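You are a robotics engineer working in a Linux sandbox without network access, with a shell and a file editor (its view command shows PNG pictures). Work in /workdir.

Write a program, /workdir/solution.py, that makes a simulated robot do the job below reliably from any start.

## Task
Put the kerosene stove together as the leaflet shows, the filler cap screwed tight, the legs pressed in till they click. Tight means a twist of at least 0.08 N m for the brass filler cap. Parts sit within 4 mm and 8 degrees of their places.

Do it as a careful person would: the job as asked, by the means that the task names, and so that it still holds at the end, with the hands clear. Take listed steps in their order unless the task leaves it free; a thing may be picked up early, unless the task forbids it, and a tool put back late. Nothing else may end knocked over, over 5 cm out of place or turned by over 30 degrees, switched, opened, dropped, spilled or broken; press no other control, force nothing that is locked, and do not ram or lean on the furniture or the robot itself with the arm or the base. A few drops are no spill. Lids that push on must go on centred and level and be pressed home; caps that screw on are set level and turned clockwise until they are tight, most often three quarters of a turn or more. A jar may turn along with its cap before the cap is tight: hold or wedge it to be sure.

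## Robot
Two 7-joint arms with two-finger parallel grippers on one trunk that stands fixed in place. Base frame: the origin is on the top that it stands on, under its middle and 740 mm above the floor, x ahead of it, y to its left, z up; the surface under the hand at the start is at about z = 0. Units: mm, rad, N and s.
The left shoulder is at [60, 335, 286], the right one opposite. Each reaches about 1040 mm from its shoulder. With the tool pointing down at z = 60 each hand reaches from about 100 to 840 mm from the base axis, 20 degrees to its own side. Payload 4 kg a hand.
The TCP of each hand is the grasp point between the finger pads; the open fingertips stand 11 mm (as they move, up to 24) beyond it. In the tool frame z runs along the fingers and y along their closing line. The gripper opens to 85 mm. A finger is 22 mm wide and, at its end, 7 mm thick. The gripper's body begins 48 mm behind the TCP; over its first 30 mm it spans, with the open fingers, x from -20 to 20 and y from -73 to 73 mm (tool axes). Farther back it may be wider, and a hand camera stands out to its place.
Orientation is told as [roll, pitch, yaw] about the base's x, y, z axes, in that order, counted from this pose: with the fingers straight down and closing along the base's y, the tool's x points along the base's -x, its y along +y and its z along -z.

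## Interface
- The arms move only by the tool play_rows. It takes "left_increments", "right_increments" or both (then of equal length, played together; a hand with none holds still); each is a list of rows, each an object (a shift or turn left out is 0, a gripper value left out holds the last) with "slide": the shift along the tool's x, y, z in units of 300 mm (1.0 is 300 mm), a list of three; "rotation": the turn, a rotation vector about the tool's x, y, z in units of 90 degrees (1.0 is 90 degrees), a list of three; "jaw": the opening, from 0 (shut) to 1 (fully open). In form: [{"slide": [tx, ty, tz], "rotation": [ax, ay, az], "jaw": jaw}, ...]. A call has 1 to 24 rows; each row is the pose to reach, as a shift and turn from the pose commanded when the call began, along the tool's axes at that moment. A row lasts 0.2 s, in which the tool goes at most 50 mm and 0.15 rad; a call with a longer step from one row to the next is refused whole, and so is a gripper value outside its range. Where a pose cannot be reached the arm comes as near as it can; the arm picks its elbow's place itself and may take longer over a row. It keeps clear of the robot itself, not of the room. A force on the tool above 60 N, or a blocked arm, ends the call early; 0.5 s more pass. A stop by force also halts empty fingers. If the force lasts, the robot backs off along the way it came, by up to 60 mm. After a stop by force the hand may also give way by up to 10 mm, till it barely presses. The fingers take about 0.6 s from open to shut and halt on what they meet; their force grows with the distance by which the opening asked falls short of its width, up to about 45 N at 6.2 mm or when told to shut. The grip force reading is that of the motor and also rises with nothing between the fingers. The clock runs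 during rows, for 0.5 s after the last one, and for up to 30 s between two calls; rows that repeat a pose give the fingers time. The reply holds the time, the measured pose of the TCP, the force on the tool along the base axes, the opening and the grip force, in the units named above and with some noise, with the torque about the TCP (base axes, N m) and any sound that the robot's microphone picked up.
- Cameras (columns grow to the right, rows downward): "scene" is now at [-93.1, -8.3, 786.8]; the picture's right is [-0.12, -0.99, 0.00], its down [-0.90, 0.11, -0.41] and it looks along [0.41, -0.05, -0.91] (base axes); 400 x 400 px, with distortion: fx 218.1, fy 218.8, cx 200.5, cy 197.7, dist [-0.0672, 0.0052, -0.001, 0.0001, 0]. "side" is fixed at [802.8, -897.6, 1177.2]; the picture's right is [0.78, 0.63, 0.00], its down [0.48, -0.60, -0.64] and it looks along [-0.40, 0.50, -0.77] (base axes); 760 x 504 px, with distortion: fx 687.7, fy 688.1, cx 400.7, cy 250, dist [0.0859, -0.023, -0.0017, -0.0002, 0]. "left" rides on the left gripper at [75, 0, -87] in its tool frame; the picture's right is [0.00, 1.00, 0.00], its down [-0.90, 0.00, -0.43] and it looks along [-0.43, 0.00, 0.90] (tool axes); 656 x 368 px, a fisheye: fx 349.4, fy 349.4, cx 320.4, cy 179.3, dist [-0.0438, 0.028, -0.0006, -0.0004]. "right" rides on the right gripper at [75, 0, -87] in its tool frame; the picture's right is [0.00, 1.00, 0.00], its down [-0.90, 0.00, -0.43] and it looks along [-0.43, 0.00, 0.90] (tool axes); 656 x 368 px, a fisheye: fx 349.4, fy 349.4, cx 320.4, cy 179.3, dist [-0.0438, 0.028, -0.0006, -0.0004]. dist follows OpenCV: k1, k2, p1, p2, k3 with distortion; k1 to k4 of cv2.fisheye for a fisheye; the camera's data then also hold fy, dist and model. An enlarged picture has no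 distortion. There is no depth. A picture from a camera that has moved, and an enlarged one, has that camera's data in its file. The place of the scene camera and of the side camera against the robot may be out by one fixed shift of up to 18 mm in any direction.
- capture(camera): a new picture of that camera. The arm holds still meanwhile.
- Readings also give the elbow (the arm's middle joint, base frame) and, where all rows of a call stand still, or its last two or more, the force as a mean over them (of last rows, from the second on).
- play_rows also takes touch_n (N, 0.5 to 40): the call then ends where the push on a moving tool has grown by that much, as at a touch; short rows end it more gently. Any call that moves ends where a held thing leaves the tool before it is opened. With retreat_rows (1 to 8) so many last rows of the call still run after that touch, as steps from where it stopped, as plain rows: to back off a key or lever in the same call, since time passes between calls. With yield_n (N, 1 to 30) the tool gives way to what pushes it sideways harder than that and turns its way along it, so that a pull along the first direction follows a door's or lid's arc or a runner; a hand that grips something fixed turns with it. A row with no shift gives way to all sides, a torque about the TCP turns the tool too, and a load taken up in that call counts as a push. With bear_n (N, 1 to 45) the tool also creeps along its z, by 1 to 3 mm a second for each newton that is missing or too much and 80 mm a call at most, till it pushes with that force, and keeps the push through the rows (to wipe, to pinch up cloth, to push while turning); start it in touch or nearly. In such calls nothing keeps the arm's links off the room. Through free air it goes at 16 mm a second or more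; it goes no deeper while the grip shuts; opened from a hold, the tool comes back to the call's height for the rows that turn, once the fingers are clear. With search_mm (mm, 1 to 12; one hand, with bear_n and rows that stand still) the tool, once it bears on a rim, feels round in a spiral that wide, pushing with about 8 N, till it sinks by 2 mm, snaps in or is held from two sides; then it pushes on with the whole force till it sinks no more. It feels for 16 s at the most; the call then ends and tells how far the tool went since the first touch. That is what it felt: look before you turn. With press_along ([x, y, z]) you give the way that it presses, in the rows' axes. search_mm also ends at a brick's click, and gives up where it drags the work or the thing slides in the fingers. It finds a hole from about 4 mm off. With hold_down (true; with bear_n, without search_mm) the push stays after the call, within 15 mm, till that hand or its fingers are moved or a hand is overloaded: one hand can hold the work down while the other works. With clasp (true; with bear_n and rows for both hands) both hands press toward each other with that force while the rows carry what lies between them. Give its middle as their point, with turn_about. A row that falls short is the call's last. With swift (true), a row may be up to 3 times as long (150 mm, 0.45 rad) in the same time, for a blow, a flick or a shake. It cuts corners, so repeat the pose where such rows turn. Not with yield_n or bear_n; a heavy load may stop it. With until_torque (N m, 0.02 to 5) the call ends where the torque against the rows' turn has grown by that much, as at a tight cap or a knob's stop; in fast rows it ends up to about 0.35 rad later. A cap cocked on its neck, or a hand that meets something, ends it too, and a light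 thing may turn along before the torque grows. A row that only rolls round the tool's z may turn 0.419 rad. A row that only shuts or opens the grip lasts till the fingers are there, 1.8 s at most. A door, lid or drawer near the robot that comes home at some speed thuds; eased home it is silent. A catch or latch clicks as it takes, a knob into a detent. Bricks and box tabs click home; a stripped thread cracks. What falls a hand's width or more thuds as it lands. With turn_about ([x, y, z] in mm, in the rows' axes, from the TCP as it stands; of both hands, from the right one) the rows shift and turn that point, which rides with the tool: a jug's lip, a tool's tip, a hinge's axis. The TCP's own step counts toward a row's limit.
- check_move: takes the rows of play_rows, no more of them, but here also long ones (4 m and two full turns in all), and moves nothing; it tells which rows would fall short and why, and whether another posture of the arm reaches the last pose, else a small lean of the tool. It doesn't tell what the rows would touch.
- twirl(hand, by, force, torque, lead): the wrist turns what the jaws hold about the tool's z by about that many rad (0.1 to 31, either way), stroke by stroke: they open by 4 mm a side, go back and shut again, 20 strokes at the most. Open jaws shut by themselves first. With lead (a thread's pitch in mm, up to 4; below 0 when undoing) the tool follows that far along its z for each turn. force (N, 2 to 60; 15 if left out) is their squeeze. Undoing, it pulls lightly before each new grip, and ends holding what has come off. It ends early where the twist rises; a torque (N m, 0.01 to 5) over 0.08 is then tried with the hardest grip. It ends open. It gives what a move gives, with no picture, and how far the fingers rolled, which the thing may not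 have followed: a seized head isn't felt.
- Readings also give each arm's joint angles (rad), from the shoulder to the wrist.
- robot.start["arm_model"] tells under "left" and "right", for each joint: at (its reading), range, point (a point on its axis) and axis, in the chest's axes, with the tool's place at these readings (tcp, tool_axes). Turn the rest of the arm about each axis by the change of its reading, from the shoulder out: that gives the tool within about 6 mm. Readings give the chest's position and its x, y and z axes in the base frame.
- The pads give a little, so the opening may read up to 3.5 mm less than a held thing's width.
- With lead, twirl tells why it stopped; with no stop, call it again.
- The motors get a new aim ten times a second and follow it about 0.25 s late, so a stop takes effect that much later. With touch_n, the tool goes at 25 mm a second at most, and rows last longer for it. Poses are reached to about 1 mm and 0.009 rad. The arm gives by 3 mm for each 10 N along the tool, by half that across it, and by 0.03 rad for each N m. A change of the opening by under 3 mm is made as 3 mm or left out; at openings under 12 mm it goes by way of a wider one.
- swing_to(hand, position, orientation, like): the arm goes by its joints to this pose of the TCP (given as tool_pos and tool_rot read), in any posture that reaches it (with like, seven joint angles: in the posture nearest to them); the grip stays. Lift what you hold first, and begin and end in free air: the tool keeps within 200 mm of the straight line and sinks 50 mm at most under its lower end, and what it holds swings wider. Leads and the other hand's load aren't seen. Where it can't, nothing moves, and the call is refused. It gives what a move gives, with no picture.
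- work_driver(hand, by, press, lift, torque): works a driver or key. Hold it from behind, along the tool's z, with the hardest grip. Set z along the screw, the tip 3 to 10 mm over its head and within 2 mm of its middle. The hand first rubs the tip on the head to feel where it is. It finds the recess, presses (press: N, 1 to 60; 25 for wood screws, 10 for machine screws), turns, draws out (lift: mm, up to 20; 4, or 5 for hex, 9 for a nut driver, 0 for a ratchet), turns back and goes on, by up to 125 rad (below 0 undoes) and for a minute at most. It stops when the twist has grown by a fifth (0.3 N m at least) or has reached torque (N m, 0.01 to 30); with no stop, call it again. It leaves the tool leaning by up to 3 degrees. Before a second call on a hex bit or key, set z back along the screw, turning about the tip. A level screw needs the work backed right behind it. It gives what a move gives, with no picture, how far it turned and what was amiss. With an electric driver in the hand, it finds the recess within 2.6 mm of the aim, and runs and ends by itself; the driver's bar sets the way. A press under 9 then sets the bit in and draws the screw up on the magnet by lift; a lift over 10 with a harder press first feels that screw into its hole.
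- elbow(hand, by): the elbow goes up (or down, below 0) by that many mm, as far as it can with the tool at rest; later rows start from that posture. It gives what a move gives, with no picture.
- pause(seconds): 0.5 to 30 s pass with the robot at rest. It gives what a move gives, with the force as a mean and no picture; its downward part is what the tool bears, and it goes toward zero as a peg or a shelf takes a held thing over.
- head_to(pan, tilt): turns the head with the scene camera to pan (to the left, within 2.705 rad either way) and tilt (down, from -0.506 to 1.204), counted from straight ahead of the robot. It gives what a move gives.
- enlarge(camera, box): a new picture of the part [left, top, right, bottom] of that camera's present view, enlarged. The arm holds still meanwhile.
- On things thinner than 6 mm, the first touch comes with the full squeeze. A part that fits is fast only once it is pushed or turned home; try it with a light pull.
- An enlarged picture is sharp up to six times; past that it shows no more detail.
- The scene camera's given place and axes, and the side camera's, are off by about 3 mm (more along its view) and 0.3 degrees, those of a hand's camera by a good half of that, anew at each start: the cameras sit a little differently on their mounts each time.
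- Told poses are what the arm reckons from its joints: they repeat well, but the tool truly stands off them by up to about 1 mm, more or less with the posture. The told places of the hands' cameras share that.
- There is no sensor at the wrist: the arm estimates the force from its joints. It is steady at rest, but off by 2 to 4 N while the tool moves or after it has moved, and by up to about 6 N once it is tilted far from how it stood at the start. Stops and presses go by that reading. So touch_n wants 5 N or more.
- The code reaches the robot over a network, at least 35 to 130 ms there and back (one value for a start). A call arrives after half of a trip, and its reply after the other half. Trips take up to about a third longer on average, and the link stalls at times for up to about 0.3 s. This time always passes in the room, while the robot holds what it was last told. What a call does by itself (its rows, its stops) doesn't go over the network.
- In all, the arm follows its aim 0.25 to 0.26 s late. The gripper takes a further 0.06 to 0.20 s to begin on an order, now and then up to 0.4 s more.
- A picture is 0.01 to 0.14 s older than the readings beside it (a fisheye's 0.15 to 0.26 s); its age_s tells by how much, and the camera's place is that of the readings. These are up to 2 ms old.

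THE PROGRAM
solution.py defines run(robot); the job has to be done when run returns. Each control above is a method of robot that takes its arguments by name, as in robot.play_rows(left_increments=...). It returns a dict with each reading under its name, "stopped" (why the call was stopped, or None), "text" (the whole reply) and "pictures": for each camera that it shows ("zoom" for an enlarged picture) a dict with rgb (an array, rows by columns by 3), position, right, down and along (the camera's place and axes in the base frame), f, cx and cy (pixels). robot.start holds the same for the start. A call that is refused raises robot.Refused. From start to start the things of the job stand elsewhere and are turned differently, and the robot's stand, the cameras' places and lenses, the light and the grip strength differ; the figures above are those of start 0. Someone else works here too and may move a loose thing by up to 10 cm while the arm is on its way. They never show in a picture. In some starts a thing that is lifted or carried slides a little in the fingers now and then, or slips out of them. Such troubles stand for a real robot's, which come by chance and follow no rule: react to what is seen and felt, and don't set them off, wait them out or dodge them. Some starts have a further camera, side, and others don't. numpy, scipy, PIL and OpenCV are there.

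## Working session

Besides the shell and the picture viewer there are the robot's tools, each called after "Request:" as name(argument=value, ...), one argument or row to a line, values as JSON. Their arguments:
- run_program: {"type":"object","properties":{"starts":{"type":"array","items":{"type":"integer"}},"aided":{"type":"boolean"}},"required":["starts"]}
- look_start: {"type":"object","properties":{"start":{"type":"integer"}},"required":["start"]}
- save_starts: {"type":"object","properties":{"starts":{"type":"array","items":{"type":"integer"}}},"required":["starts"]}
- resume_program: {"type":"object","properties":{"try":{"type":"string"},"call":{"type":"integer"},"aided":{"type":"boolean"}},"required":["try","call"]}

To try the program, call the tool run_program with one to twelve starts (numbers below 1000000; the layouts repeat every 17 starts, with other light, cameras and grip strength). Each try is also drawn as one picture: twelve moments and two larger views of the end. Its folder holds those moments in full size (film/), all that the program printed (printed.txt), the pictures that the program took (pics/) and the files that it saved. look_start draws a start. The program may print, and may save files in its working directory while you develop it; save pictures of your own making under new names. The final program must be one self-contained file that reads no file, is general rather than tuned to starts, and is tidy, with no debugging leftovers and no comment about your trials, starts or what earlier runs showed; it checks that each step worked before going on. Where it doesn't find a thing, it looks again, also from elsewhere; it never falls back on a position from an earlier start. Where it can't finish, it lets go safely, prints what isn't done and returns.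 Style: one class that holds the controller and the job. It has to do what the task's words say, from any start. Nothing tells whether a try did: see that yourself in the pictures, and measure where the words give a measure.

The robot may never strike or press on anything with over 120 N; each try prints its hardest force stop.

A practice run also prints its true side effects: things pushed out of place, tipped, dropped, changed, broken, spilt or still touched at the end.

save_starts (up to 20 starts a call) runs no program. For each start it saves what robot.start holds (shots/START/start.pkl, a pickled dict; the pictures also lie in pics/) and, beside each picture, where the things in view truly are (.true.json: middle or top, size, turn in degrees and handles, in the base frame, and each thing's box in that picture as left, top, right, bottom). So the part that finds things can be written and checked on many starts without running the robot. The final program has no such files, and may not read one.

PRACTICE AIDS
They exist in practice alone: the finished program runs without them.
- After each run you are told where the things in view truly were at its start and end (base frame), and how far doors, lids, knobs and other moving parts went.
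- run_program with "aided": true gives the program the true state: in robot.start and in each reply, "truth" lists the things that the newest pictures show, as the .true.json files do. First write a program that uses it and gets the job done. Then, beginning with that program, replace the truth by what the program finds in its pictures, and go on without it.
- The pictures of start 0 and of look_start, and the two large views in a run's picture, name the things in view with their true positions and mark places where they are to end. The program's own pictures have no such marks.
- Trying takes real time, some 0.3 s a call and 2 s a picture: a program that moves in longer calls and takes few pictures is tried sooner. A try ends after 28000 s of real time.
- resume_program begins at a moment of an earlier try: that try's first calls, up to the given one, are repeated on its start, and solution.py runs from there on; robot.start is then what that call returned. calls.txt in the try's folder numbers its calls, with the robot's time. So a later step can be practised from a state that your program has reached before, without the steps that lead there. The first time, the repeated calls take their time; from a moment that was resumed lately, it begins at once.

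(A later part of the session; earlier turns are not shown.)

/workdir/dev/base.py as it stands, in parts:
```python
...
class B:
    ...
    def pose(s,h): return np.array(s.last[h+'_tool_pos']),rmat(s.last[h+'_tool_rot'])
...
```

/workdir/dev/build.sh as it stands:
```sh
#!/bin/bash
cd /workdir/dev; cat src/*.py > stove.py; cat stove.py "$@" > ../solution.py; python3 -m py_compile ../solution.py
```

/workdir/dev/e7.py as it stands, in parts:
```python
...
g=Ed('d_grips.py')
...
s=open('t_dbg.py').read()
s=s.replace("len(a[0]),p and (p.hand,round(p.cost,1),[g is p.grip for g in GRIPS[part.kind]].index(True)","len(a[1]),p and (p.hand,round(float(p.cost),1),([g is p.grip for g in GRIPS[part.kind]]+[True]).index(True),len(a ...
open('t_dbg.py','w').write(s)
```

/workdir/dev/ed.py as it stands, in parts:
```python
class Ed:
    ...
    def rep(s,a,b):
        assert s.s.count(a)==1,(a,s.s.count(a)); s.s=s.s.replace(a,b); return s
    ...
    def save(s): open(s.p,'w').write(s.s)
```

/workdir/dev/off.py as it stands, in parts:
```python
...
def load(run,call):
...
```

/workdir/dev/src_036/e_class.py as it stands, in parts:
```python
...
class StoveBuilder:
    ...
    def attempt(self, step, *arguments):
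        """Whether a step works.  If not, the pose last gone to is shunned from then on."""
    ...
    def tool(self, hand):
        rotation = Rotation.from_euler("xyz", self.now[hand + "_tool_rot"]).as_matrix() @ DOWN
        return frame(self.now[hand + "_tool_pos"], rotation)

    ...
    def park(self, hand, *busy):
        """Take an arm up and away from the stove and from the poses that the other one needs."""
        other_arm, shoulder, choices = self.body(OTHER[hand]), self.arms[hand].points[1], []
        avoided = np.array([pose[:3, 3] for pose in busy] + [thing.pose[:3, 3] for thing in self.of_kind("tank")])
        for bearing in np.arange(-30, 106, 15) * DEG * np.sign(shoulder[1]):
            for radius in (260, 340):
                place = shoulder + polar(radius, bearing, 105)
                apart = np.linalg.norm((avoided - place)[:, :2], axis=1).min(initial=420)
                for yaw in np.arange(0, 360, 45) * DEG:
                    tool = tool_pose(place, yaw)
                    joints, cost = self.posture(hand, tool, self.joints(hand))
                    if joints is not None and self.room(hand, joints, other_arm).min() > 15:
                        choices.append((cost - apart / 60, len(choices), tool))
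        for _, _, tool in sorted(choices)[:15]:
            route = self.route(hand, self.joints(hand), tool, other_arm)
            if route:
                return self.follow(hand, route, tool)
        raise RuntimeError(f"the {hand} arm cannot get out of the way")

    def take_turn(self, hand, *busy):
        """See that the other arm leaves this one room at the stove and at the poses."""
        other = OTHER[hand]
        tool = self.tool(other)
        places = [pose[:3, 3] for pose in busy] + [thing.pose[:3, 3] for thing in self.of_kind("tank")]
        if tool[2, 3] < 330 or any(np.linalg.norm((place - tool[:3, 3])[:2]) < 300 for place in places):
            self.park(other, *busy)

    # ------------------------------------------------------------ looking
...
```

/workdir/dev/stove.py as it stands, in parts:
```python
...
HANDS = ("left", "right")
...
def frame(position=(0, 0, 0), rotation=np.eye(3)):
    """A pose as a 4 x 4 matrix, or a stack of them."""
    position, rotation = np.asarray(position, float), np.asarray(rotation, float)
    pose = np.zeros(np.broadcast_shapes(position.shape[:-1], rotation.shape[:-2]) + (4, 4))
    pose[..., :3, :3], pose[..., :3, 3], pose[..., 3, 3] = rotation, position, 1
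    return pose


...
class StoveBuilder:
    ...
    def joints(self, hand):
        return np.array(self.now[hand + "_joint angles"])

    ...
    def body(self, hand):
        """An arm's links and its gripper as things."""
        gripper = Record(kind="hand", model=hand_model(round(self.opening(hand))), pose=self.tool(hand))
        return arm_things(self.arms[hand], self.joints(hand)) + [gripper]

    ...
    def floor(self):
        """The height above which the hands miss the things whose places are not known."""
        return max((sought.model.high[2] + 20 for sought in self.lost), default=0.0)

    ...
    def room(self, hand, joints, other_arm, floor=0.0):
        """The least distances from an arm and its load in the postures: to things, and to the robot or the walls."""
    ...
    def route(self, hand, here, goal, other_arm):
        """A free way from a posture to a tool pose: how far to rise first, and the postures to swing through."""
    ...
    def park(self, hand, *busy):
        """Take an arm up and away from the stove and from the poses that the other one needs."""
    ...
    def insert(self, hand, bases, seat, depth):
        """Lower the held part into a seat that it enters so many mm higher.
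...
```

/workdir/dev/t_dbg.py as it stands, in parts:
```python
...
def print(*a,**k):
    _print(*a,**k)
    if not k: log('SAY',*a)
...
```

```bash
cd /workdir; cat runs/036_start62/printed.txt; grep -n "SAY\|CHECKPOINT" runs/036_start62/log.txt | cut -c1-160; sed -n 245,292p dev/src/f_parts.py
```

```text
the wide tube slipped out of the left hand
the leg did not come up with the hand
the leg does not go down where it should
the leg cannot be put there as it is held
the leg cannot be put there as it is held
the leg cannot be put there as it is held
the leg cannot be put there as it is held
the rest slipped out of the left hand
The stove is together.
151:CHECKPOINT 98 step 0 cap try 1 clock 269.9
230:CHECKPOINT 168 step 1 wick try 1 clock 395.4
263:CHECKPOINT 195 step 2 wick try 1 clock 450.4
294:CHECKPOINT 220 step 3 wick try 1 clock 492.9
325:CHECKPOINT 245 step 4 wick try 1 clock 534.6
353:CHECKPOINT 267 step 5 wick try 1 clock 574.7
386:CHECKPOINT 294 step 6 wick try 1 clock 618.3
415:CHECKPOINT 317 step 7 narrow tube try 1 clock 658.9
446:CHECKPOINT 342 step 8 spreader try 1 clock 698.7
477:CHECKPOINT 367 step 9 wide tube try 1 clock 740.6
490:SAY the wide tube slipped out of the left hand
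493:CHECKPOINT 380 step 9 wide tube try 2 clock 765.4
529:CHECKPOINT 410 step 10 leg try 1 clock 815.7
576:CHECKPOINT 451 step 11 leg try 1 clock 880.3
618:CHECKPOINT 487 step 12 leg try 1 clock 947.2
630:SAY the leg did not come up with the hand
636:SAY the leg does not go down where it should
637:SAY the leg cannot be put there as it is held
638:SAY the leg cannot be put there as it is held
639:SAY the leg cannot be put there as it is held
640:SAY the leg cannot be put there as it is held
646:CHECKPOINT 507 step 12 leg try 2 clock 996.9
711:CHECKPOINT 566 step 13 ring try 1 clock 1135.8
741:CHECKPOINT 589 step 14 rest try 1 clock 1179.3
758:SAY the rest slipped out of the left hand
761:CHECKPOINT 606 step 14 rest try 2 clock 1212.5
801:CHECKPOINT 638 step 15 rest try 1 clock 1273.9
838:CHECKPOINT 667 step 16 rest try 1 clock 1320.8
863:CHECKPOINT 688 step 16 rest try 2 clock 1361.4
904:CHECKPOINT 723 step 16 rest try 3 clock 1415.3
953:SAY The stove is together.
            sights += [sight(twisted(shifted(taken, -slid * Z), np.append(0 * y, swung * y), tips),
                             4.5, 0.14, 0.03 + slid / 400, 0.12 + 0.2 * abs(swung))
                       for slid in np.arange(3, farthest + 4, 8) for swung in (0.0, -0.25, 0.25, -0.5, 0.5)]
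        best = max(sights, key=lambda seen: seen.merit)
        if best.merit > SURE:
            part.pose, part.in_hand = best.pose, inverse(tool) @ best.pose
        return best.merit > SURE

    def shift_stove(self, view, bases, shift, *others):
        """Fit some parts of the stove to a view, and note the whole as moved on the table.  Gives their own move."""
        tilts = [0.04 * X, 0.04 * Y] if bases[0].kind == "ring" else []
        for size in (1, 3):
            seen = group(bases)
            freedom = freedom_of([size * shift * X, size * shift * Y, 1.5 * Z], [size * shift * 0.004 * Z, *tilts])
            if fit([view], seen, [*self.standing(*bases), *others], freedom) > 0.3:
                change, pivot = seen.pose @ inverse(bases[0].pose), middle(seen)
                twist = np.append(carried(change, pivot) - pivot, Rotation.from_matrix(change[:3, :3]).as_rotvec())
                for thing in self.stove():
                    thing.pose = twisted(thing.pose, twist * (1, 1, 0, 0, 0, 1), pivot)
                return change
        return self.doubt(bases[0])

    def aim(self, hand, bases, entry):
        """Look at the held part and at the things that take it.  Gives their move since they were last seen."""
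        part = self.held[hand]
        mouth = carried(entry, sole(part.model))
        view = self.view(hand, np.vstack([self.around(part, 15), *(mouth + 35 * way for way in (X, -X, Y, -Y))]))
        if not self.see_in_hand(hand, view):
            raise RuntimeError(f"the {part.kind} does not sit in the hand as it did")
        return self.shift_stove(view, bases, 4, part)

    def hover(self, hand, pose, tolerance=2.0):
        """Move the held part straight to a pose."""
        part = self.held[hand]
        self.reach(hand, pose @ inverse(part.in_hand), tolerance, part.in_hand[:3, 3])

    def as_held(self, hand, targets, costs=0.0):
        """The target, and its turn, at which the held part can best be put as it now sits in the fingers."""
        part = self.held[hand]
        grip = Record(tool=inverse(part.in_hand), width=part.grip.width, spare=part.grip.spare)
        hold = self.hold(hand, part, targets, grip, self.joints(hand), costs)
        if not hold:
            raise RuntimeError(f"the {part.kind} cannot be put there as it is held")
        return hold.pose

    def insert(self, hand, bases, seat, depth):
        """Lower the held part into a seat that it enters so many mm higher.
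```

```bash
cd /workdir; sed -n 160,186p runs/036_start61/log.txt | cut -c1-220; sed -n 275,300p runs/036_start61/log.txt | cut -c1-220; cat dev/src/c_arm.py; cat dev/src/d_grips.py
```

```text
search rest ZOOM [(0.49, 0.72, 1.0, [34.0, -420.0, 15.0]), (0.49, 0.72, 0.93, [34.0, -420.0, 15.0]), (0.17, 0.4, 0.95, [34.0, -421.0, 15.0])]
FOUND [('leaflet', [618.0, -474.0, 0.0]), ('leg block', [222.0, -391.0, 0.0]), ('leg', [207.0, -349.0, 6.0]), ('leg', [222.0, -391.0, 6.0]), ('leg', [236.0, -434.0, 6.0]), ('tank', [293.0, -185.0, -0.0]), ('wick block', 
CHECKPOINT 106 step 0 cap try 1 clock 302.3
PLAN cap [50.38 85.94  9.  ] 1 ('right', 5.8, 8, 31, 'tilts', 15, 15) 2.0s
  #107 307.3 play_ r [11.7, -464.0, 177.8] [-0.002, -0.348, 1.049] F [0.5, -1.6, -0.1] w 38.8   
  #108 310.5 swing r [170.0, -527.4, 179.0] [0.012, -0.326, 1.969] F [-1.6, 1.2, -0.7] w 38.8  [-1.047, 0.244, 0.051, 2.11, -0.028, 1.114, -0.058] 
  #109 313.6 swing r [360.3, -386.5, 172.1] [0.007, -0.306, 2.885] F [-0.4, -0.6, -0.4] w 38.8  [-0.164, 0.393, 0.049, 1.895, -0.028, 1.157, -0.03] 
  #110 316.6 swing r [349.2, -84.3, 157.3] [0.01, -0.284, -2.485] F [2.0, -1.0, 0.0] w 38.8  [0.707, 0.543, 0.009, 1.684, -0.005, 1.199, -0.037] 
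  #111 319.6 swing r [50.3, 119.0, 135.8] [0.002, -0.26, -1.569] F [1.2, -0.8, 0.7] w 38.8  [1.571, 0.691, -0.028, 1.473, 0.014, 1.237, -0.03] 
  view 26 right zoom 3.0
  fit cap [26] s=0.54 at [50.9  86.53 -0.01] moved [ 0.52  0.59 -0.01] [0. 0. 0.]
  #114 322.3 play_ r [50.2, 95.8, 52.0] [0.0, -0.26, -1.571] F [1.3, 1.3, 0.7] w 38.8   
  view 27 right zoom 1.9
  fit cap [26, 27] s=0.60 at [50.76 85.47 -1.51] moved [-0.14 -1.06 -1.51] [0. 0. 0.]
  #117 324.6 play_ r [51.2, 95.8, 50.2] [0.0, -0.258, -1.571] F [0.9, 1.9, 1.7] w 38.8   
  #118 326.4 play_ r [51.6, 90.2, 27.9] [0.0, -0.26, -1.571] F [0.2, 1.2, 1.9] w 38.8 {'touch_n': 9}  
  #119 327.9 play_ r [51.4, 89.9, 28.7] [0.0, -0.26, -1.571] F [0.0, 1.0, 1.5] w 0.0   
SAY the fingers did not shut on the cap
  #120 329.1 play_ r [51.4, 89.9, 28.7] [0.0, -0.26, -1.571] F [0.0, 1.0, 1.5] w 6.1   
  #121 332.1 play_ r [51.6, 105.9, 87.0] [0.0, -0.258, -1.571] F [-0.8, 0.0, 0.2] w 6.1 {'touch_n': 15}  
CHECKPOINT 121 step 0 cap try 2 clock 332.1
PLAN cap [50.76 85.47  7.49] 1 ('right', 5.2, 8, 31, 'tilts', 15, 15) 2.0s
  #122 335.6 play_ r [51.5, 105.4, 86.5] [0.0, -0.26, -1.571] F [-0.7, 0.0, 0.2] w 38.8   
  #123 337.9 swing r [74.5, 108.2, 134.7] [0.0, -0.26, -2.358] F [2.3, -0.2, -0.8] w 38.8  [1.421, 0.635, -0.009, 1.588, -0.166, 1.134, -0.559] 
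  view 28 right zoom 3.0
  fit cap [28] s=0.02 at [44.38 88.43 -1.52] moved [-6.38  2.96 -0.  ] [0. 0. 0.]
SAY the cap is not where it was
  fit None [40] s=0.61 at [267.87  46.5   44.82] moved [-0.75 -0.41  0.82] [ 0.    0.   -0.11]
  fit None [41] s=0.64 at [268.45  46.83  44.22] moved [-0.17 -0.08  0.22] [ 0.    0.   -0.17]
ANYWHERE cap [38, 39, 40, 41] merit 0.65 [263.18  30.35   8.61] axis [-0. -0.  1.] 8.3s
PLAN cap [263.18  30.35   8.61] 1 ('left', 1.2, 7, 31, 'tilts', 0, 0) 0.5s
  #200 538.9 play_ l [322.8, -4.1, 279.0] [0.004, -0.347, 2.616] F [-0.6, -0.6, -0.3] w 38.8   
  #201 542.4 swing l [262.3, 29.8, 139.0] [-0.005, 0.0, 2.447] F [0.6, -2.1, 1.1] w 38.8  [0.97, 0.363, -0.009, 2.033, 0.01, 0.749, -0.295] 
  view 42 left zoom 3.0
  fit cap [42] s=0.66 at [262.73  30.6   -0.39] moved [-0.48  0.23  0.01] [0. 0. 0.]
  #204 545.2 play_ l [262.5, 30.8, 49.8] [-0.005, -0.002, 2.449] F [-1.5, 0.2, 0.3] w 38.8   
  view 43 left zoom 1.9
  fit cap [42, 43] s=0.62 at [262.67  30.74  -0.82] moved [-0.06  0.13 -0.43] [0. 0. 0.]
  #207 548.5 play_ l [263.0, 30.7, 28.2] [-0.005, -0.002, 2.449] F [0.5, -1.2, 0.2] w 38.8 {'touch_n': 9}  
  #208 550.0 play_ l [263.0, 30.6, 28.2] [-0.005, 0.0, 2.449] F [0.7, -1.2, 0.4] w 26.2   
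  #209 552.4 play_ l [263.0, 30.5, 73.6] [-0.005, 0.0, 2.449] F [-1.1, -0.4, -0.2] w 26.2 {'touch_n': 20}  
  #210 553.6 play_ l [263.0, 30.8, 103.0] [-0.004, 0.0, 2.449] F [0.1, 0.2, 0.4] w 26.2   
  #211 555.9 swing l [190.7, -174.7, 105.5] [0.002, -0.002, 2.607] F [-1.2, -0.1, 0.8] w 26.2  [1.312, 0.703, -0.003, 1.522, -0.002, 0.916, -0.778] 
  #212 557.0 pause l [191.0, -174.3, 105.8] [0.002, -0.002, 2.607] F [-1.1, -0.1, 0.9] w 26.2   
  view 44 left zoom 1.7
  fit cap [44] s=0.63 at [ 189.82 -173.57   75.48] moved [-0.81  0.57 -1.31] [ 0.06  0.59 -0.  ]
  fit tank [44] s=0.66 at [ 292.57 -183.82   -0.19] moved [-0.86  0.7  -0.17] [ 0.   -0.    0.11]
  #214 559.1 play_ l [206.9, -184.3, 105.5] [-0.007, 0.007, 2.616] F [-0.8, -1.5, 1.3] w 26.2 {'touch_n': 14}  
  #215 560.1 play_ l [207.2, -183.9, 95.4] [-0.007, 0.007, 2.616] F [-0.9, -0.6, -1.3] w 26.2 {'touch_n': 14}  
  #216 563.0 play_ l [207.0, -183.9, 84.3] [-0.007, 0.007, 2.616] F [-1.7, -0.6, -3.7] w 26.2 {'touch_n': 7}  
  #217 564.2 play_ l [207.5, -184.1, 84.8] [-0.007, 0.007, 2.616] F [-0.2, 0.6, -2.4] w 39.1   
  #218 565.4 play_ l [207.3, -183.7, 114.8] [-0.007, 0.007, 2.616] F [-1.1, -1.0, 0.8] w 39.1   
RELEASED cap [ 206.19 -183.08   53.97] [  0.07  -0.13 149.92]


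# ---------------------------------------------------------------- arm kinematics

def arm_geometry(model, chest):
    """An arm's joints with all its readings at zero."""
    points, axes = np.array(model["point"] + [model["tcp"]]), np.array(model["axis"])
    tool = np.array(model["tool_axes"]).T
    for joint in reversed(range(7)):
        back = turn(axes[joint], -model["at"][joint])
        points[joint + 1:] = (points[joint + 1:] - points[joint]) @ back.T + points[joint]
        axes[joint + 1:], tool = axes[joint + 1:] @ back.T, back @ tool
    return Record(points=points + chest, axes=axes.round(), tool=tool.round(), limits=np.array(model["range"]))


def forward(arm, joints):
    """For each set of joint angles, the places of the joints and the pose of the tool."""
    joints = np.atleast_2d(joints)
    rotation, places = np.eye(3), [np.tile(arm.points[0], (len(joints), 1))]
    for joint in range(7):
        rotation = rotation @ turn(arm.axes[joint], joints[:, joint])
        places.append(places[-1] + rotation @ (arm.points[joint + 1] - arm.points[joint]))
    return np.stack(places, 1), frame(places[-1], rotation @ arm.tool)


def postures(arm, tool):
    """Joint angles that reach a tool pose, and for each set how awkward it is."""
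    upper, fore, wrist = np.diff(arm.points[[1, 3, 5, 7], 2])
    aim = tool[:3, 3] - wrist * tool[:3, 2] - arm.points[1]
    if not 240 < np.linalg.norm(aim) < upper + fore - 6:
        return np.zeros((0, 7)), np.zeros(0)
    swivel, flip, fold = (grid.ravel() for grid in np.meshgrid(np.arange(-60, 61, 15) * DEG, (1, -1), (1, -1)))
    aim = np.tile(aim, (len(swivel), 1))
    for _ in range(3):
        span = np.linalg.norm(aim, axis=1, keepdims=True)
        line, span = aim / span, np.clip(span, upper - fore + 1, upper + fore - 0.01)
        up = Z - line * line[:, 2:]
        up /= np.linalg.norm(up, axis=1, keepdims=True)
        out = np.cos(swivel)[:, None] * up + np.sin(swivel)[:, None] * np.cross(line, up)
        along = (upper ** 2 - fore ** 2 + span ** 2) / (2 * span)
        elbow = along * line + np.sqrt(upper ** 2 - along ** 2) * out
        q1 = np.arctan2(flip * elbow[:, 1], flip * elbow[:, 0])
        q2 = flip * np.arccos(np.clip(elbow[:, 2] / upper, -1, 1))
        shoulder = turn(Z, q1) @ turn(Y, q2)
        forearm = np.einsum("nji,nj->ni", shoulder, line * span - elbow) / fore
        q3, q4 = np.arctan2(forearm[:, 1], forearm[:, 0]), np.arccos(np.clip(forearm[:, 2], -1, 1))
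        rest = np.swapaxes(shoulder @ turn(Z, q3) @ turn(Y, q4), 1, 2) @ tool[:3, :3] @ arm.tool.T
        q5, q6 = np.arctan2(fold * rest[:, 1, 2], fold * rest[:, 0, 2]), fold * np.arccos(np.clip(rest[:, 2, 2], -1, 1))
        q7 = np.arctan2(fold * rest[:, 2, 1], -fold * rest[:, 2, 0])
        joints = np.stack([q1, q2, q3, q4, q5, q6, q7], 1) * arm.axes.sum(1)
        miss = tool[:3, 3] - forward(arm, joints)[1][:, :3, 3]
        aim = aim + miss
    room = np.minimum(joints - arm.limits[:, 0], arm.limits[:, 1] - joints).min(1)
    awkward = 2 * swivel ** 2 + 3 * np.maximum(0.4 - room, 0) + 0.4 * (np.abs(q3) + np.abs(q5)) + (fold < 0)
    good = (np.linalg.norm(miss, axis=1) < 2) & (room > 0.06)
    return joints[good], awkward[good]


def arm_balls(places):
    """The centres and radii of balls that cover an arm, from the places of its joints."""
    links = [(places[:, 0] * (1, 1, 0), places[:, 1], 6), (places[:, 1], places[:, 3], 8),
             (places[:, 3], places[:, 5], 7), (places[:, 5], places[:, 6], 4)]
    centres = np.concatenate([np.linspace(a, b, count, axis=1) for a, b, count in links], 1)
    return centres, np.repeat([52.0, 58.0, 52.0, 46.0], [count for _, _, count in links])


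def arm_things(arm, joints):
    """An arm's links as things that stand in the way."""
    places = forward(arm, joints)[0][0]
    ends = [places[0] * (1, 1, 0), *places[[1, 3, 5, 6]]]
    return [Record(kind="arm", model=model, pose=frame(a, Rotation.align_vectors([b - a], [Z])[0].as_matrix()))
            for model, a, b in zip(LINKS, ends, ends[1:])]


def tool_pose(position, yaw, lean=0.0):
    """The tool pointing down with its camera looking toward yaw, its fingers leaning that way."""
    return frame(position, turn(Z, yaw) @ turn(Y, -lean) @ DOWN)


# ---------------------------------------------------------------- grips

LEANS = (0, 15, 30, 45, 60, 70, 80, 90)
BEYOND = (105, 120, 135, 150, 165, 180)


def both_ways(leans):
    return sorted({side * lean * DEG for lean in leans for side in (1, -1)})


def pinch(at, width, spare, yaw=0.0, leans=LEANS, past=7.0, rise=5.0, cost=0.0):
    """Grips on a point of a part that is so wide there, with the fingertips reaching past it.

    spare is by how much the fingers open beyond that width to come and go.  As they lean,
    their hold rises along the part.
    """
    return [Record(tool=tool_pose(np.array(at) + rise * abs(np.sin(lean)) * Z, yaw, lean)
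                   @ frame((0, 0, past - finger_reach(width))), width=width, spare=spare, cost=cost)
            for lean in both_ways(leans)]


def nip(at, width, spare, bite, yaw=0.0, leans=(70, 80, 90), cost=1.0):
    """Grips on a slim part that lies on its side: a corner of the fingers reaches bite past its axis."""
    grips = []
    for lean in both_ways(leans):
        sine, cosine = abs(np.sin(lean)), np.cos(lean) + 1e-9
        corner = (bite * np.sign(lean), 0, (min(bite * sine / cosine, 22 * sine) - bite * cosine / sine) / 2)
        tool = tool_pose(at + turn(Z, yaw) @ corner, yaw, lean) @ frame((11 * np.sign(lean), 0, -finger_reach(width)))
        grips.append(Record(tool=tool, width=width, spare=spare, cost=cost + 2 * cosine))
    return grips


def endwise(length, bite, yaw=0.0):
    """Grips on the two ends of a part that lies on its side, with the fingertips reaching bite past its axis."""
    tips = frame((0, 0, bite - finger_reach(length)))
    tools = [frame(length / 2 * Z, turn(Z, yaw) @ turn(X, side * DEG)) @ tips for side in (90, -90)]
    return [Record(tool=tool, width=length, spare=10, cost=4.0) for tool in tools]


GRIPS = {
    "cap": pinch((0, 0, 12), 26.8, 12) + pinch((0, 0, 7), 26.8, 12, leans=(45, 90) + BEYOND, past=3, rise=0, cost=1),
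    "wick": (pinch((0, 0, 50), 7.8, 9) + nip((0, 0, 52), 7.8, 9, 2.9) + nip((0, 0, 29), 7.8, 9, 2.9)
             + pinch((0, 0, 29), 7.8, 9, leans=LEANS[4:], past=5, rise=0, cost=1) + endwise(58, 2.9)),
    "narrow tube": pinch((0, 0, 62), 48.2, 14) + pinch((0, 22.3, 75), 6, 9, leans=LEANS[:3], cost=3),
    "spreader": pinch((0, 0, 18), 16, 12) + pinch((0, 0, 10), 50, 12, leans=LEANS + BEYOND, rise=0, cost=2),
    "wide tube": [grip for side in (1, -1) for grip in pinch((0, 44.3 * side, 84.5), 5.5, 8, leans=LEANS[:2])
                  + pinch((0, 43.3 * side, 80), 7.5, 12, leans=LEANS[2:4], rise=0, cost=1)],
    "leg": (pinch((0, 0, 91), 13, 9)
            + [grip for z in (105, 75, 45) for grip in nip((0, 0, z), 13, 9, 5.8, leans=LEANS[3:])]
            + nip((0, 0, 16), 18, 9, 8, leans=LEANS[6:], cost=3)),
    "ring": [grip for angle in np.array([0, 30, 60, 90]) * DEG for side in (-90, 90)
             for grip in pinch(polar(71.4, angle, 8.2), 41.2, 12, angle + side * DEG, LEANS[:4])],
    "rest": [grip for yaw in (0, np.pi) for grip in pinch((-3, 0, 20), 8.9, 10, yaw)
             + pinch((0, 0, 14), 8.9, 10, yaw, LEANS[3:] + BEYOND, past=2, rise=0, cost=2)
             + nip((-10.5, 0, 26.5), 43, 10, 3.5, yaw + np.pi / 2, LEANS[3:], cost=2)
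             + nip((-10.5, 0, 26.5), 43, 10, 9, yaw + np.pi / 2, LEANS[2:], cost=2) + endwise(30, 2.9, yaw)],
}
for slim_grip in GRIPS["wick"] + GRIPS["leg"]:  # the camera cannot tell how far a part has slid that it sees end on
    slim_grip.cost += 8 * (angle_between(slim_grip.tool[:3, :3] @ (75, 0, -97), Z) < 15 * DEG)
TURNING_GRIP = pinch((0, 0, 13), 26.8, 10, leans=(0,))[0]
PRESSING_GRIP = pinch((0, 0, 134.5), 7.6, 12, leans=(0,))[0]
TAPPING_GRIP = pinch((0, 0, 139), 7.6, 12, leans=(0,))[0]


def usual_grips(part):
    """The grips for a part.  Those on the very brink of the wide tube serve only while it is upright."""
    tipped = part.kind == "wide tube" and part.pose[2, 2] < 0.7
    return [grip for grip in GRIPS[part.kind] if grip.cost > 0 or not tipped]


def purchase(points, width):
    """How far inside their rims both pads bear, right opposite each other, on points told in the tool frame."""
    x, y, z = points.T
    inset = np.minimum(11 - np.abs(x), finger_reach(width) - z)
    near = (inset > -3) & (np.abs(y) < width / 2 + 6)
    if not near.any() or np.abs(np.abs([y[near].min(), y[near].max()]) - width / 2).max() > 1:
        return 0.0
    one, other = near & (y < y[near].min() + 0.15), near & (y > y[near].max() - 0.15)
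    apart = cKDTree(points[other][:, ::2]).query(points[one][:, ::2])[0]
    return inset[one][apart < 3].max(initial=0.0)


def makeshift_grips(part, others):
    """Grips for a part that lies awkwardly: the usual ones, slid and swung till the fingers are free of the others."""
    random, points, found = np.random.default_rng(0), np.vstack(skin(part.model, max(1, part.model.size / 100))), []
    usual = [(grip, tool) for grip in usual_grips(part) for tool in spins(part.model) @ grip.tool
             if (part.pose @ tool)[2, 2] < -0.5]
    for number in random.integers(len(usual), size=4000) if usual else ():
        grip, tool = usual[number]
        twist = random.uniform((-12, 0, -7, 0, -0.4, 0), (12, 0, 2, 0, 0.4, 0))
        tool = tool @ twisted(np.eye(4), twist, finger_reach(grip.width) * Z)
        firm = purchase(carried(inverse(tool), points), grip.width)
        if firm > 2:
            fingers = np.vstack([hand_model(round(grip.width + spare)).skin for spare in (0, 7)])
            free = gaps(carried(part.pose @ tool, fingers[fingers[:, 2] > -5]), others, 2.5).min()
            if free > 1:
                found.append(Record(tool=tool, width=grip.width, spare=7, cost=6.5 - free - min(firm, 4)))
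    return sorted(found, key=lambda grip: grip.cost)[:20]
```

```bash
cd /workdir; sed -n 618,712p runs/036_start62/log.txt | cut -c1-230
```

```text
CHECKPOINT 487 step 12 leg try 1 clock 947.2
PLAN leg [ 223.37 -254.22   74.  ] 1 ('left', 1.1, 7, 49, 'tilts', 0, 0) 0.5s
  #488 948.9 play_ l [289.1, 57.0, 228.4] [0.004, 0.003, -1.579] F [0.1, 1.8, -2.2] w 22.3   
  #489 952.1 swing l [222.8, -254.2, 224.3] [0.0, -0.002, -1.897] F [-1.1, 1.4, -1.7] w 22.3  [1.293, 0.78, -0.007, 0.955, 0.003, 1.405, -2.543] 
  view 86 left zoom 3.3
  fit leg [86] s=0.70 at [ 223.56 -257.65    5.95] moved [ 0.18 -3.42 -0.05] [0. 0. 0.]
  #492 954.7 play_ l [223.7, -257.7, 167.8] [0.0, -0.003, -1.897] F [-0.1, -1.2, -1.5] w 22.3   
  view 87 left zoom 2.6
  fit leg [86, 87] s=0.63 at [ 223.68 -257.64    6.18] moved [0.12 0.01 0.23] [0. 0. 0.]
  #495 959.8 play_ l [223.6, -257.3, 114.8] [0.0, -0.002, -1.897] F [-0.6, 1.1, -1.6] w 22.3 {'touch_n': 9}  
  #496 961.2 play_ l [223.6, -257.4, 115.3] [0.0, -0.002, -1.897] F [-0.4, 1.2, -1.1] w 12.7   
  #497 963.6 play_ l [223.4, -257.3, 160.4] [0.0, -0.003, -1.897] F [-0.5, 0.8, -2.6] w 7.8 {'touch_n': 20}  
SAY the leg did not come up with the hand
  #498 965.3 play_ l [223.8, -258.2, 155.5] [0.0, -0.002, -1.897] F [-0.1, 0.0, -0.4] w 7.8 {'touch_n': 7}  stopped in row 5 (left hand): the force on the tool changed by as much as was asked; the commanded pose now lies on the ro
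  #499 966.8 play_ l [224.1, -258.1, 155.5] [-0.002, -0.002, -1.897] F [-1.1, 0.1, -0.3] w 7.8 {'touch_n': 8}  stopped in row 4 (left hand): the force on the tool changed by as much as was asked; the commanded pose now lies on the
  #500 984.0 play_ l [223.7, -256.6, 154.1] [0.005, -0.009, -1.903] F [-1.3, -0.9, 5.6] w 7.8 {'bear_n': 9, 'press_along': [0.0019999986666669333, 0.0019999946666709335, 0.9999960000053334], 'search_mm': 3.5}  the left tool went s
  #501 986.6 play_ l [224.1, -256.4, 154.1] [0.004, -0.004, -1.902] F [-1.5, -0.4, 1.9] w 7.8 {'bear_n': 2, 'press_along': [0.008999878500492072, -0.0049997766689033225, 0.9999470008056615]}  
  #502 988.0 play_ l [224.1, -256.3, 154.1] [0.005, -0.007, -1.901] F [-0.8, -0.1, -1.4] w 7.8 {'touch_n': 7}  stopped in row 4 (left hand): the force on the tool changed by as much as was asked; the commanded pose now lies on the
SAY the leg does not go down where it should
SAY the leg cannot be put there as it is held
SAY the leg cannot be put there as it is held
SAY the leg cannot be put there as it is held
SAY the leg cannot be put there as it is held
  #503 989.3 play_ l [223.8, -255.4, 154.1] [0.002, 0.002, -1.901] F [-0.7, 0.1, -1.5] w 7.8 {'touch_n': 7}  stopped in row 3 (left hand): the force on the tool changed by as much as was asked; the commanded pose now lies on the r
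  #504 990.7 play_ l [223.9, -254.5, 154.0] [0.002, 0.002, -1.901] F [-0.9, 0.1, -2.0] w 22.3   
  #505 992.7 play_ l [223.3, -254.5, 224.3] [0.002, 0.002, -1.901] F [-1.1, 0.9, -1.8] w 22.3   
  #506 993.9 play_ l [223.3, -254.5, 224.4] [0.002, 0.002, -1.901] F [-1.1, 0.9, -1.8] w 27.6   
  #507 996.9 play_ l [223.9, -254.7, 284.2] [0.003, 0.002, -1.901] F [0.7, 0.8, -2.1] w 27.6 {'touch_n': 15}  
CHECKPOINT 507 step 12 leg try 2 clock 996.9
  #508 1000.8 swing l [483.7, 93.8, 360.7] [-0.004, -0.002, -1.339] F [-0.5, 0.7, -2.4] w 27.6  [0.518, 0.419, 0.024, 1.152, -0.012, 1.573, -2.3] 
  #509 1003.6 swing l [388.3, 423.7, 391.1] [-0.004, 0.0, -0.782] F [0.2, -0.2, -2.3] w 27.6  [-0.262, 0.066, 0.023, 1.522, -0.003, 1.557, -2.075] 
  #510 1008.9 swing r [191.4, -301.3, 370.2] [0.0, 0.349, -2.616] F [-0.5, -1.7, 2.0] w 62.3  [-0.557, -0.677, 0.003, 2.098, -0.305, 1.555, 1.065] 
  view 88 right zoom 1.0
search leg  [(0.08, 0.2, 1.0, [538.0, -624.0, 8.0]), (0.06, 0.2, 1.0, [272.0, -627.0, 8.0]), (0.05, 0.15, 1.0, [388.0, -627.0, 8.0])]
  #513 1013.8 swing r [404.4, -213.1, 369.9] [0.003, 0.347, -2.098] F [-1.6, -1.3, 2.1] w 62.3  [0.045, -0.045, -0.037, 1.761, -0.3, 1.232, 1.031] 
  view 89 right zoom 1.0
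  #516 1019.4 swing r [283.2, -221.5, 221.0] [0.0, -0.351, -2.618] F [0.9, -1.8, 1.2] w 62.3  [0.447, 0.237, -0.03, 1.955, 0.024, 1.3, 0.038] 
  view 90 right zoom 1.6
  #519 1023.6 swing r [189.6, -195.8, 220.8] [0.002, -0.347, -1.047] F [0.5, 0.4, 1.0] w 62.3  [1.084, -0.019, -0.15, 2.257, 0.284, 1.148, 0.712] 
  view 91 right zoom 1.5
  #522 1035.1 swing r [223.8, -255.6, 232.9] [-0.003, 0.003, 1.051] F [-0.5, -1.7, 1.5] w 62.3  [0.354, -0.225, -0.056, 2.306, -0.01, 1.061, -2.496] 
  view 92 right zoom 1.6
  #525 1043.4 swing r [282.7, -289.2, 221.4] [0.0, -0.346, 2.614] F [0.5, -0.9, -0.3] w 62.3  [-0.038, 0.15, 0.005, 2.068, -0.168, 1.237, -0.403] 
  view 93 right zoom 1.5
  fit None [90] s=0.56 at [ 277.03 -277.17   14.19] moved [-0.21  1.57 -0.81] [0.  0.  0.7]
  fit None [91] s=0.59 at [ 276.86 -278.71   13.24] moved [-0.38  0.04 -1.76] [0.   0.   0.36]
  fit None [92] s=0.52 at [ 277.69 -277.28   13.8 ] moved [ 0.46  1.47 -1.2 ] [0.   0.   0.44]
  fit None [93] s=0.60 at [ 278.21 -276.56   14.34] moved [ 0.98  2.19 -0.66] [0.   0.   0.84]
ANYWHERE leg [90, 91, 92, 93] merit 0.62 [ 222.59 -254.29   74.22] axis [ 0. -0.  1.] 27.7s
PLAN leg [ 222.59 -254.29   74.22] 1 ('right', 4.3, 8, 49, 'tilts', 15, 15) 3.0s
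  #528 1076.0 play_ r [282.7, -289.2, 221.3] [0.0, -0.346, 2.614] F [0.2, -1.1, -0.2] w 22.3   
  #529 1077.8 swing r [255.2, -248.3, 221.9] [-0.005, -0.26, -2.942] F [1.2, -0.5, 0.9] w 22.3  [0.314, 0.084, -0.021, 2.114, -0.04, 1.203, -0.117] 
  view 94 right zoom 3.3
  fit leg [94] s=0.64 at [ 222.61 -252.9     5.8 ] moved [ 0.11  1.2  -0.42] [0. 0. 0.]
  #532 1080.6 play_ r [240.4, -249.8, 166.6] [-0.005, -0.264, -2.946] F [-0.3, -1.9, -0.2] w 22.3   
  view 95 right zoom 2.5
  fit leg [94, 95] s=0.64 at [ 222.11 -252.94    4.78] moved [-0.5  -0.04 -1.02] [0. 0. 0.]
  #535 1085.7 play_ r [226.7, -252.9, 113.9] [-0.005, -0.262, -2.946] F [0.2, -1.0, 1.6] w 22.3 {'touch_n': 9}  
  #536 1086.9 play_ r [226.8, -252.9, 114.1] [-0.004, -0.26, -2.946] F [0.5, -1.0, 1.7] w 12.7   
  #537 1089.3 play_ r [226.9, -252.9, 160.0] [-0.005, -0.26, -2.946] F [-1.3, -0.7, -1.5] w 12.7 {'touch_n': 20}  
  #538 1090.7 play_ r [226.7, -252.9, 219.7] [-0.005, -0.26, -2.946] F [0.4, -1.1, -0.7] w 12.7   
  #539 1097.9 swing r [287.3, -77.4, 220.0] [0.0, -0.258, 1.306] F [-0.5, -0.7, 0.7] w 12.7  [0.592, 0.049, -0.113, 2.159, -0.209, 0.731, -2.398] 
  #540 1099.8 play_ r [286.8, -76.8, 188.5] [0.002, -0.258, 1.306] F [0.0, -2.1, 1.7] w 12.7 {'touch_n': 14}  
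  #541 1101.0 pause r [286.8, -76.7, 188.2] [0.0, -0.258, 1.306] F [0.1, -2.0, 1.7] w 12.7   
  view 96 right zoom 1.6
  fit leg [96] s=0.55 at [286.84 -74.54  77.65] moved [-1.11 -2.08 -1.21] [-0.19  0.11 -0.  ]
  fit tank [96] s=0.69 at [325.77  -6.5   -0.61] moved [-0.34  1.54 -0.53] [-0.    0.    0.32]
  #543 1102.7 play_ r [288.2, -74.0, 187.9] [0.0, -0.258, 1.306] F [-0.1, -1.7, 1.7] w 12.7 {'touch_n': 14}  
  #544 1103.7 play_ r [287.6, -73.7, 176.8] [0.0, -0.258, 1.306] F [-0.5, -1.3, 1.2] w 12.7 {'touch_n': 14}  
  #545 1104.5 play_ r [288.0, -73.7, 177.3] [0.0, -0.258, 1.306] F [-0.4, -1.4, 1.1] w 12.7 {'touch_n': 14}  
  #546 1107.7 play_ r [288.7, -73.4, 164.3] [0.002, -0.257, 1.305] F [-1.4, -1.1, 0.5] w 12.7 {'touch_n': 7}  
  #547 1109.1 play_ r [288.6, -73.2, 162.8] [0.002, -0.257, 1.305] F [-2.0, -2.0, 6.0] w 12.7 {'touch_n': 7}  
  #548 1110.8 play_ r [288.6, -73.4, 162.8] [0.002, -0.258, 1.305] F [-0.9, -1.3, 1.1] w 21.7   
  #549 1112.8 play_ r [288.4, -74.0, 227.9] [0.0, -0.258, 1.305] F [0.6, -0.4, 0.1] w 21.7   
RELEASED leg [288.41 -71.09  52.25] [-0.04  0.43 74.75]
  view 97 right zoom 2.5
  fit None [97] s=0.53 at [325.56  -7.08  94.91] moved [-0.32 -0.48  0.07] [-0.    0.    0.14]
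  fit leg [97] s=0.57 at [288.48 -70.68  52.57] moved [0.25 0.77 0.67] [ 0.06  0.06 -0.  ]
  #552 1116.7 play_ r [288.3, -74.0, 227.4] [0.002, -0.258, 1.305] F [0.4, -0.4, 0.3] w 18.9   
  #553 1118.8 swing r [288.9, -70.6, 282.1] [-0.003, -0.003, 1.567] F [-0.9, -0.8, 1.3] w 18.3  [0.787, 0.122, -0.063, 1.813, 0.009, 1.203, -2.428] 
  view 98 right zoom 3.4
  fit leg [98] s=0.66 at [287.87 -71.13  52.13] moved [-0.69 -0.39  0.24] [0. 0. 0.]
  #556 1121.7 play_ r [287.1, -72.3, 221.5] [0.0, -0.002, 1.567] F [-0.8, 0.0, 0.6] w 18.9   
  view 99 right zoom 2.7
  fit leg [98, 99] s=0.59 at [287.94 -71.25  52.56] moved [ 0.07 -0.11  0.43] [0. 0. 0.]
  #559 1124.3 play_ r [287.5, -71.0, 220.4] [0.0, -0.002, 1.567] F [-0.7, -0.5, 0.5] w 18.3   
  #560 1125.2 play_ r [288.7, -71.2, 221.7] [-0.002, -0.002, 1.567] F [-0.8, -0.5, 0.5] w 18.9   
  #561 1126.8 play_ r [288.9, -71.9, 204.9] [0.0, -0.002, 1.567] F [-0.7, -0.1, 1.0] w 18.3 {'touch_n': 9}  
  #562 1128.2 play_ r [288.9, -71.9, 205.0] [0.0, -0.002, 1.567] F [-0.5, -0.2, 1.4] w 7.8   
  #563 1130.8 play_ r [288.8, -71.3, 201.8] [-0.003, -0.004, 1.568] F [-4.6, -4.5, 21.0] w 7.8 {'bear_n': 20, 'press_along': [0.0019999986666669333, -2.168404344971009e-19, 0.9999980000006666]}  heard: snap
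  #564 1133.4 play_ r [288.8, -71.3, 201.8] [-0.002, -0.002, 1.568] F [-1.0, -0.1, 1.4] w 7.8 {'bear_n': 2, 'press_along': [0.003999989333341866, 0.0029999715000700237, 0.9999875000500412]}  
  #565 1134.6 play_ r [288.8, -71.3, 201.8] [-0.002, -0.002, 1.568] F [-0.9, 0.1, 1.3] w 19.5   
  #566 1135.8 play_ r [288.6, -71.9, 231.1] [-0.002, -0.004, 1.568] F [-0.9, -0.8, 0.7] w 19.5   
CHECKPOINT 566 step 13 ring try 1 clock 1135.8
PLAN ring [ 411.28 -241.43    7.5 ] 1 ('right', 1.0, 3, 56, 'tilts', 0, 0) 0.3s
```

```bash
cd /workdir/dev; ./build.sh; cat > /tmp/a1.py <<'EOF'
from off import *
b=load('036_start61',162)
v=pickle.load(open(b.dir+'/v034.pkl','rb'))
b.now=v['now']
print([s.kind for s in b.lost], b.floor())
calls=[]
b.follow=lambda hand,route,goal: print('follow',hand,route[0],len(route[1]),goal[:3,3])
for hand in HANDS:
    t=time.time()
    try: b.park(hand, frame((262,31,9)))
    except RuntimeError as e: print(e)
    print(time.time()-t)
print(b.room('right',b.joints('right'),b.body('left')), b.room('left',b.joints('left'),b.body('right')))
# no free way
b=load('036_start61',162)
print(b.shunned[-1][0], b.shunned[-1][1][:3,3], [ (h,g[:3,3].round()) for h,g in b.goals[-6:]])
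print([(t.kind,t.pose[:3,3].round()) for t in b.things])
EOF
cp /tmp/a1.py a1.py; python3 a1.py; grep -n "#15[0-4]" ../runs/036_start61/log.txt | head; sed -n 150,156p ../runs/036_start61/calls.txt | cut -c1-300
```

```text
['cap'] 38.0
follow left 0 1 [354.4  505.48 390.7 ]
0.38048839569091797
the right arm cannot get out of the way
31.321047067642212
[57.69 18.57] [60.   15.76]
right [ 201.03 -177.53  106.  ] [('right', array([ 74., 109., 135.])), ('left', array([ 72.,  80., 370.])), ('left', array([126.,  21., 161.])), ('right', array([115., 100., 125.])), ('right', array([ 201., -178.,  106.])), ('right', array([261.,  38.,  89.]))]
[('leaflet', array([ 618., -474.,    0.])), ('leg block', array([ 222., -391.,    0.])), ('leg', array([ 207., -349.,    6.])), ('leg', array([ 222., -391.,    6.])), ('leg', array([ 236., -434.,    6.])), ('tank', array([ 293., -185.,   -0.])), ('wick block', array([139., -41.,   0.])), ('wick', array([165., -78.,   4.])), ('wick', array([125., -83.,   4.])), ('wick', array([159., -38.,   4.])), ('wick', array([120., -44.,   4.])), ('wick', array([154.,   1.,   4.])), ('wick', array([114.,  -4.,   4.])), ('ring', array([ 378., -419.,    0.])), ('wide tube', array([389.,  85.,   0.])), ('narrow tube', array([467., -88.,   0.])), ('spreader', array([270., 146.,   0.])), ('rest', array([ 251., -614.,    0.])), ('rest', array([ 281., -562.,    0.])), ('rest', array([  25., -415.,    0.]))]
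213:  #150 390.7 play_ r [86.8, 53.5, 27.8] [0.0, -0.523, -2.094] F [0.9, 0.8, 2.8] w 38.8 {'touch_n': 9}  
214:  #151 392.1 play_ r [87.0, 53.5, 27.7] [0.0, -0.523, -2.094] F [1.1, 1.1, 2.7] w 27.0   
215:  #152 394.6 play_ r [87.0, 53.9, 73.1] [0.0, -0.523, -2.094] F [2.3, -1.2, -0.8] w 27.0 {'touch_n': 20}  
216:  #153 396.7 swing l [399.9, 335.0, 390.5] [-0.002, -0.003, 0.782] F [0.6, -2.1, -1.3] w 85.1  [0.042, 0.058, 0.065, 1.532, -0.002, 1.548, 2.382] 
218:  #154 400.4 swing r [262.1, 38.6, 89.2] [0.002, -0.524, -1.307] F [-0.4, 0.6, 1.3] w 27.0  [1.253, 0.831, -0.024, 1.482, 0.3, 1.297, 0.412] 
150 390.7 s play_rows
151 392.1 s play_rows
152 394.6 s play_rows
153 396.7 s swing_to
154 400.4 s swing_to
155 401.5 s pause
156 401.6 s enlarge
```

```bash
cd /workdir/dev; cat > /tmp/e1.py <<'EOF'
import sys; sys.path.insert(0,'/workdir/dev')
from ed import Ed
Ed('e_class.py').rep('''        if tool[2, 3] < 330 or any(np.linalg.norm((place - tool[:3, 3])[:2]) < 300 for place in places):
            self.park(other, *busy)
''','''        in_the_way = tool[2, 3] < 330 or any(np.linalg.norm((place - tool[:3, 3])[:2]) < 300 for place in places)
        if in_the_way and not self.attempt(self.park, other, *busy):
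            self.park(hand, tool, *busy)
            self.park(other, *busy)
''').rep('''        """See that the other arm leaves this one room at the stove and at the poses."""''',
'''        """See that the other arm leaves this one room at the stove and at the poses, letting it out if need be."""''').rep(
'''                apart = np.linalg.norm((avoided - place)[:, :2], axis=1).min(initial=420)''',
'''                apart = np.linalg.norm((avoided.reshape(-1, 3) - place)[:, :2], axis=1).min(initial=420)''').save()
EOF
python3 /tmp/e1.py; awk 'length>120' src/*.py; cat t_next.py t_a.py state.sh
```

```text
class Next(Dbg):
    def work(self,step):
        first=vars(self).setdefault('first',[s is step for s in self.steps].index(True))
        if all(s.done for s in self.steps[:first+1]): raise KeyboardInterrupt
        super().work(step)
def run(robot):
    b=builder(robot,Next); vars(b).pop('first',0)
    try: b.run()
    except KeyboardInterrupt: pass
    except Exception: log(traceback.format_exc())
    log('END cpu',time.process_time(),'clock',b.now['clock'])
def run(robot):
    b=builder(robot)
    try: b.run()
    except Exception: log(traceback.format_exc())
    log('END cpu',time.process_time(),'clock',b.now['clock'])
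#!/bin/bash
# state.sh run call -> t_state.py
python3 -c "
import base64,zlib,sys,glob
f=glob.glob('/workdir/runs/$1*/ck%04d.pkl'%$2)[0]
open('/workdir/dev/t_state.py','w').write('\nSTATE=%r\n'%base64.b64encode(zlib.compress(open(f,'rb').read())))"
```

```bash
cd /workdir/dev; ./state.sh 036_start61 162; ./build.sh t_dbg.py t_state.py t_next.py; wc -c ../solution.py
```

```text
158713 ../solution.py
```

Request:
resume_program(
  try="036_start61",
  call=162,
)

```text
start 61: the program ran to its end; ended at 588 s after 82 calls; force stops 0; side effects: none; picture: runs/037_start61/film.png
truly, at the start (base frame, mm): stiff wick middle [113.0, -4.0, 33.0], turned -82.0 degrees; stiff wick middle [152.0, 2.0, 33.0], turned -82.0 degrees; stiff wick middle [118.0, -44.0, 33.0], turned -82.0 degrees; stiff wick middle [158.0, -38.0, 33.0], turned -82.0 degrees; stiff wick middle [124.0, -83.0, 33.0], turned -82.0 degrees; stiff wick middle [163.0, -78.0, 33.0], turned -82.0 degrees; narrow flame tube middle [466.0, -88.0, 40.0], turned 52.0 degrees; brass flame spreader middle [269.0, 146.0, 13.0], turned -49.0 degrees; wide flame tube middle [388.0, 84.0, 44.0], turned -77.0 degrees; stove top ring middle [377.0, -419.0, 8.0], turned -90.0 degrees; iron pot rest middle [284.0, -571.0, 15.0], turned 108.0 degrees; iron pot rest middle [32.0, -421.0, 15.0], turned 152.0 degrees; iron pot rest middle [249.0, -624.0, 15.0], turned 85.0 degrees; brass filler cap middle [50.0, 86.0, 9.0], turned -71.0 degrees; stove leg middle [206.0, -350.0, 74.0], turned -71.0 degrees; stove leg middle [220.0, -393.0, 74.0], turned -71.0 degrees
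truly, at the end (base frame, mm): stiff wick middle [113.0, -4.0, 33.0], turned -82.0 degrees; stiff wick middle [152.0, 2.0, 33.0], turned -82.0 degrees; stiff wick middle [118.0, -44.0, 33.0], turned -82.0 degrees; stiff wick middle [158.0, -38.0, 33.0], turned -82.0 degrees; stiff wick middle [124.0, -83.0, 33.0], turned -82.0 degrees; stiff wick middle [163.0, -78.0, 33.0], turned -82.0 degrees; narrow flame tube middle [466.0, -88.0, 40.0], turned 52.0 degrees; brass flame spreader middle [269.0, 146.0, 13.0], turned -49.0 degrees; wide flame tube middle [388.0, 84.0, 44.0], turned -77.0 degrees; stove top ring middle [377.0, -419.0, 8.0], turned -90.0 degrees; iron pot rest middle [284.0, -571.0, 15.0], turned 108.0 degrees; iron pot rest middle [32.0, -421.0, 15.0], turned 152.0 degrees; iron pot rest middle [249.0, -624.0, 15.0], turned 85.0 degrees; brass filler cap middle [206.0, -182.0, 59.0], turned -39.0 degrees; stove leg middle [206.0, -350.0, 74.0], turned -71.0 degrees; stove leg middle [220.0, -393.0, 74.0], turned -71.0 degrees
the right arm cannot get out of the way
```

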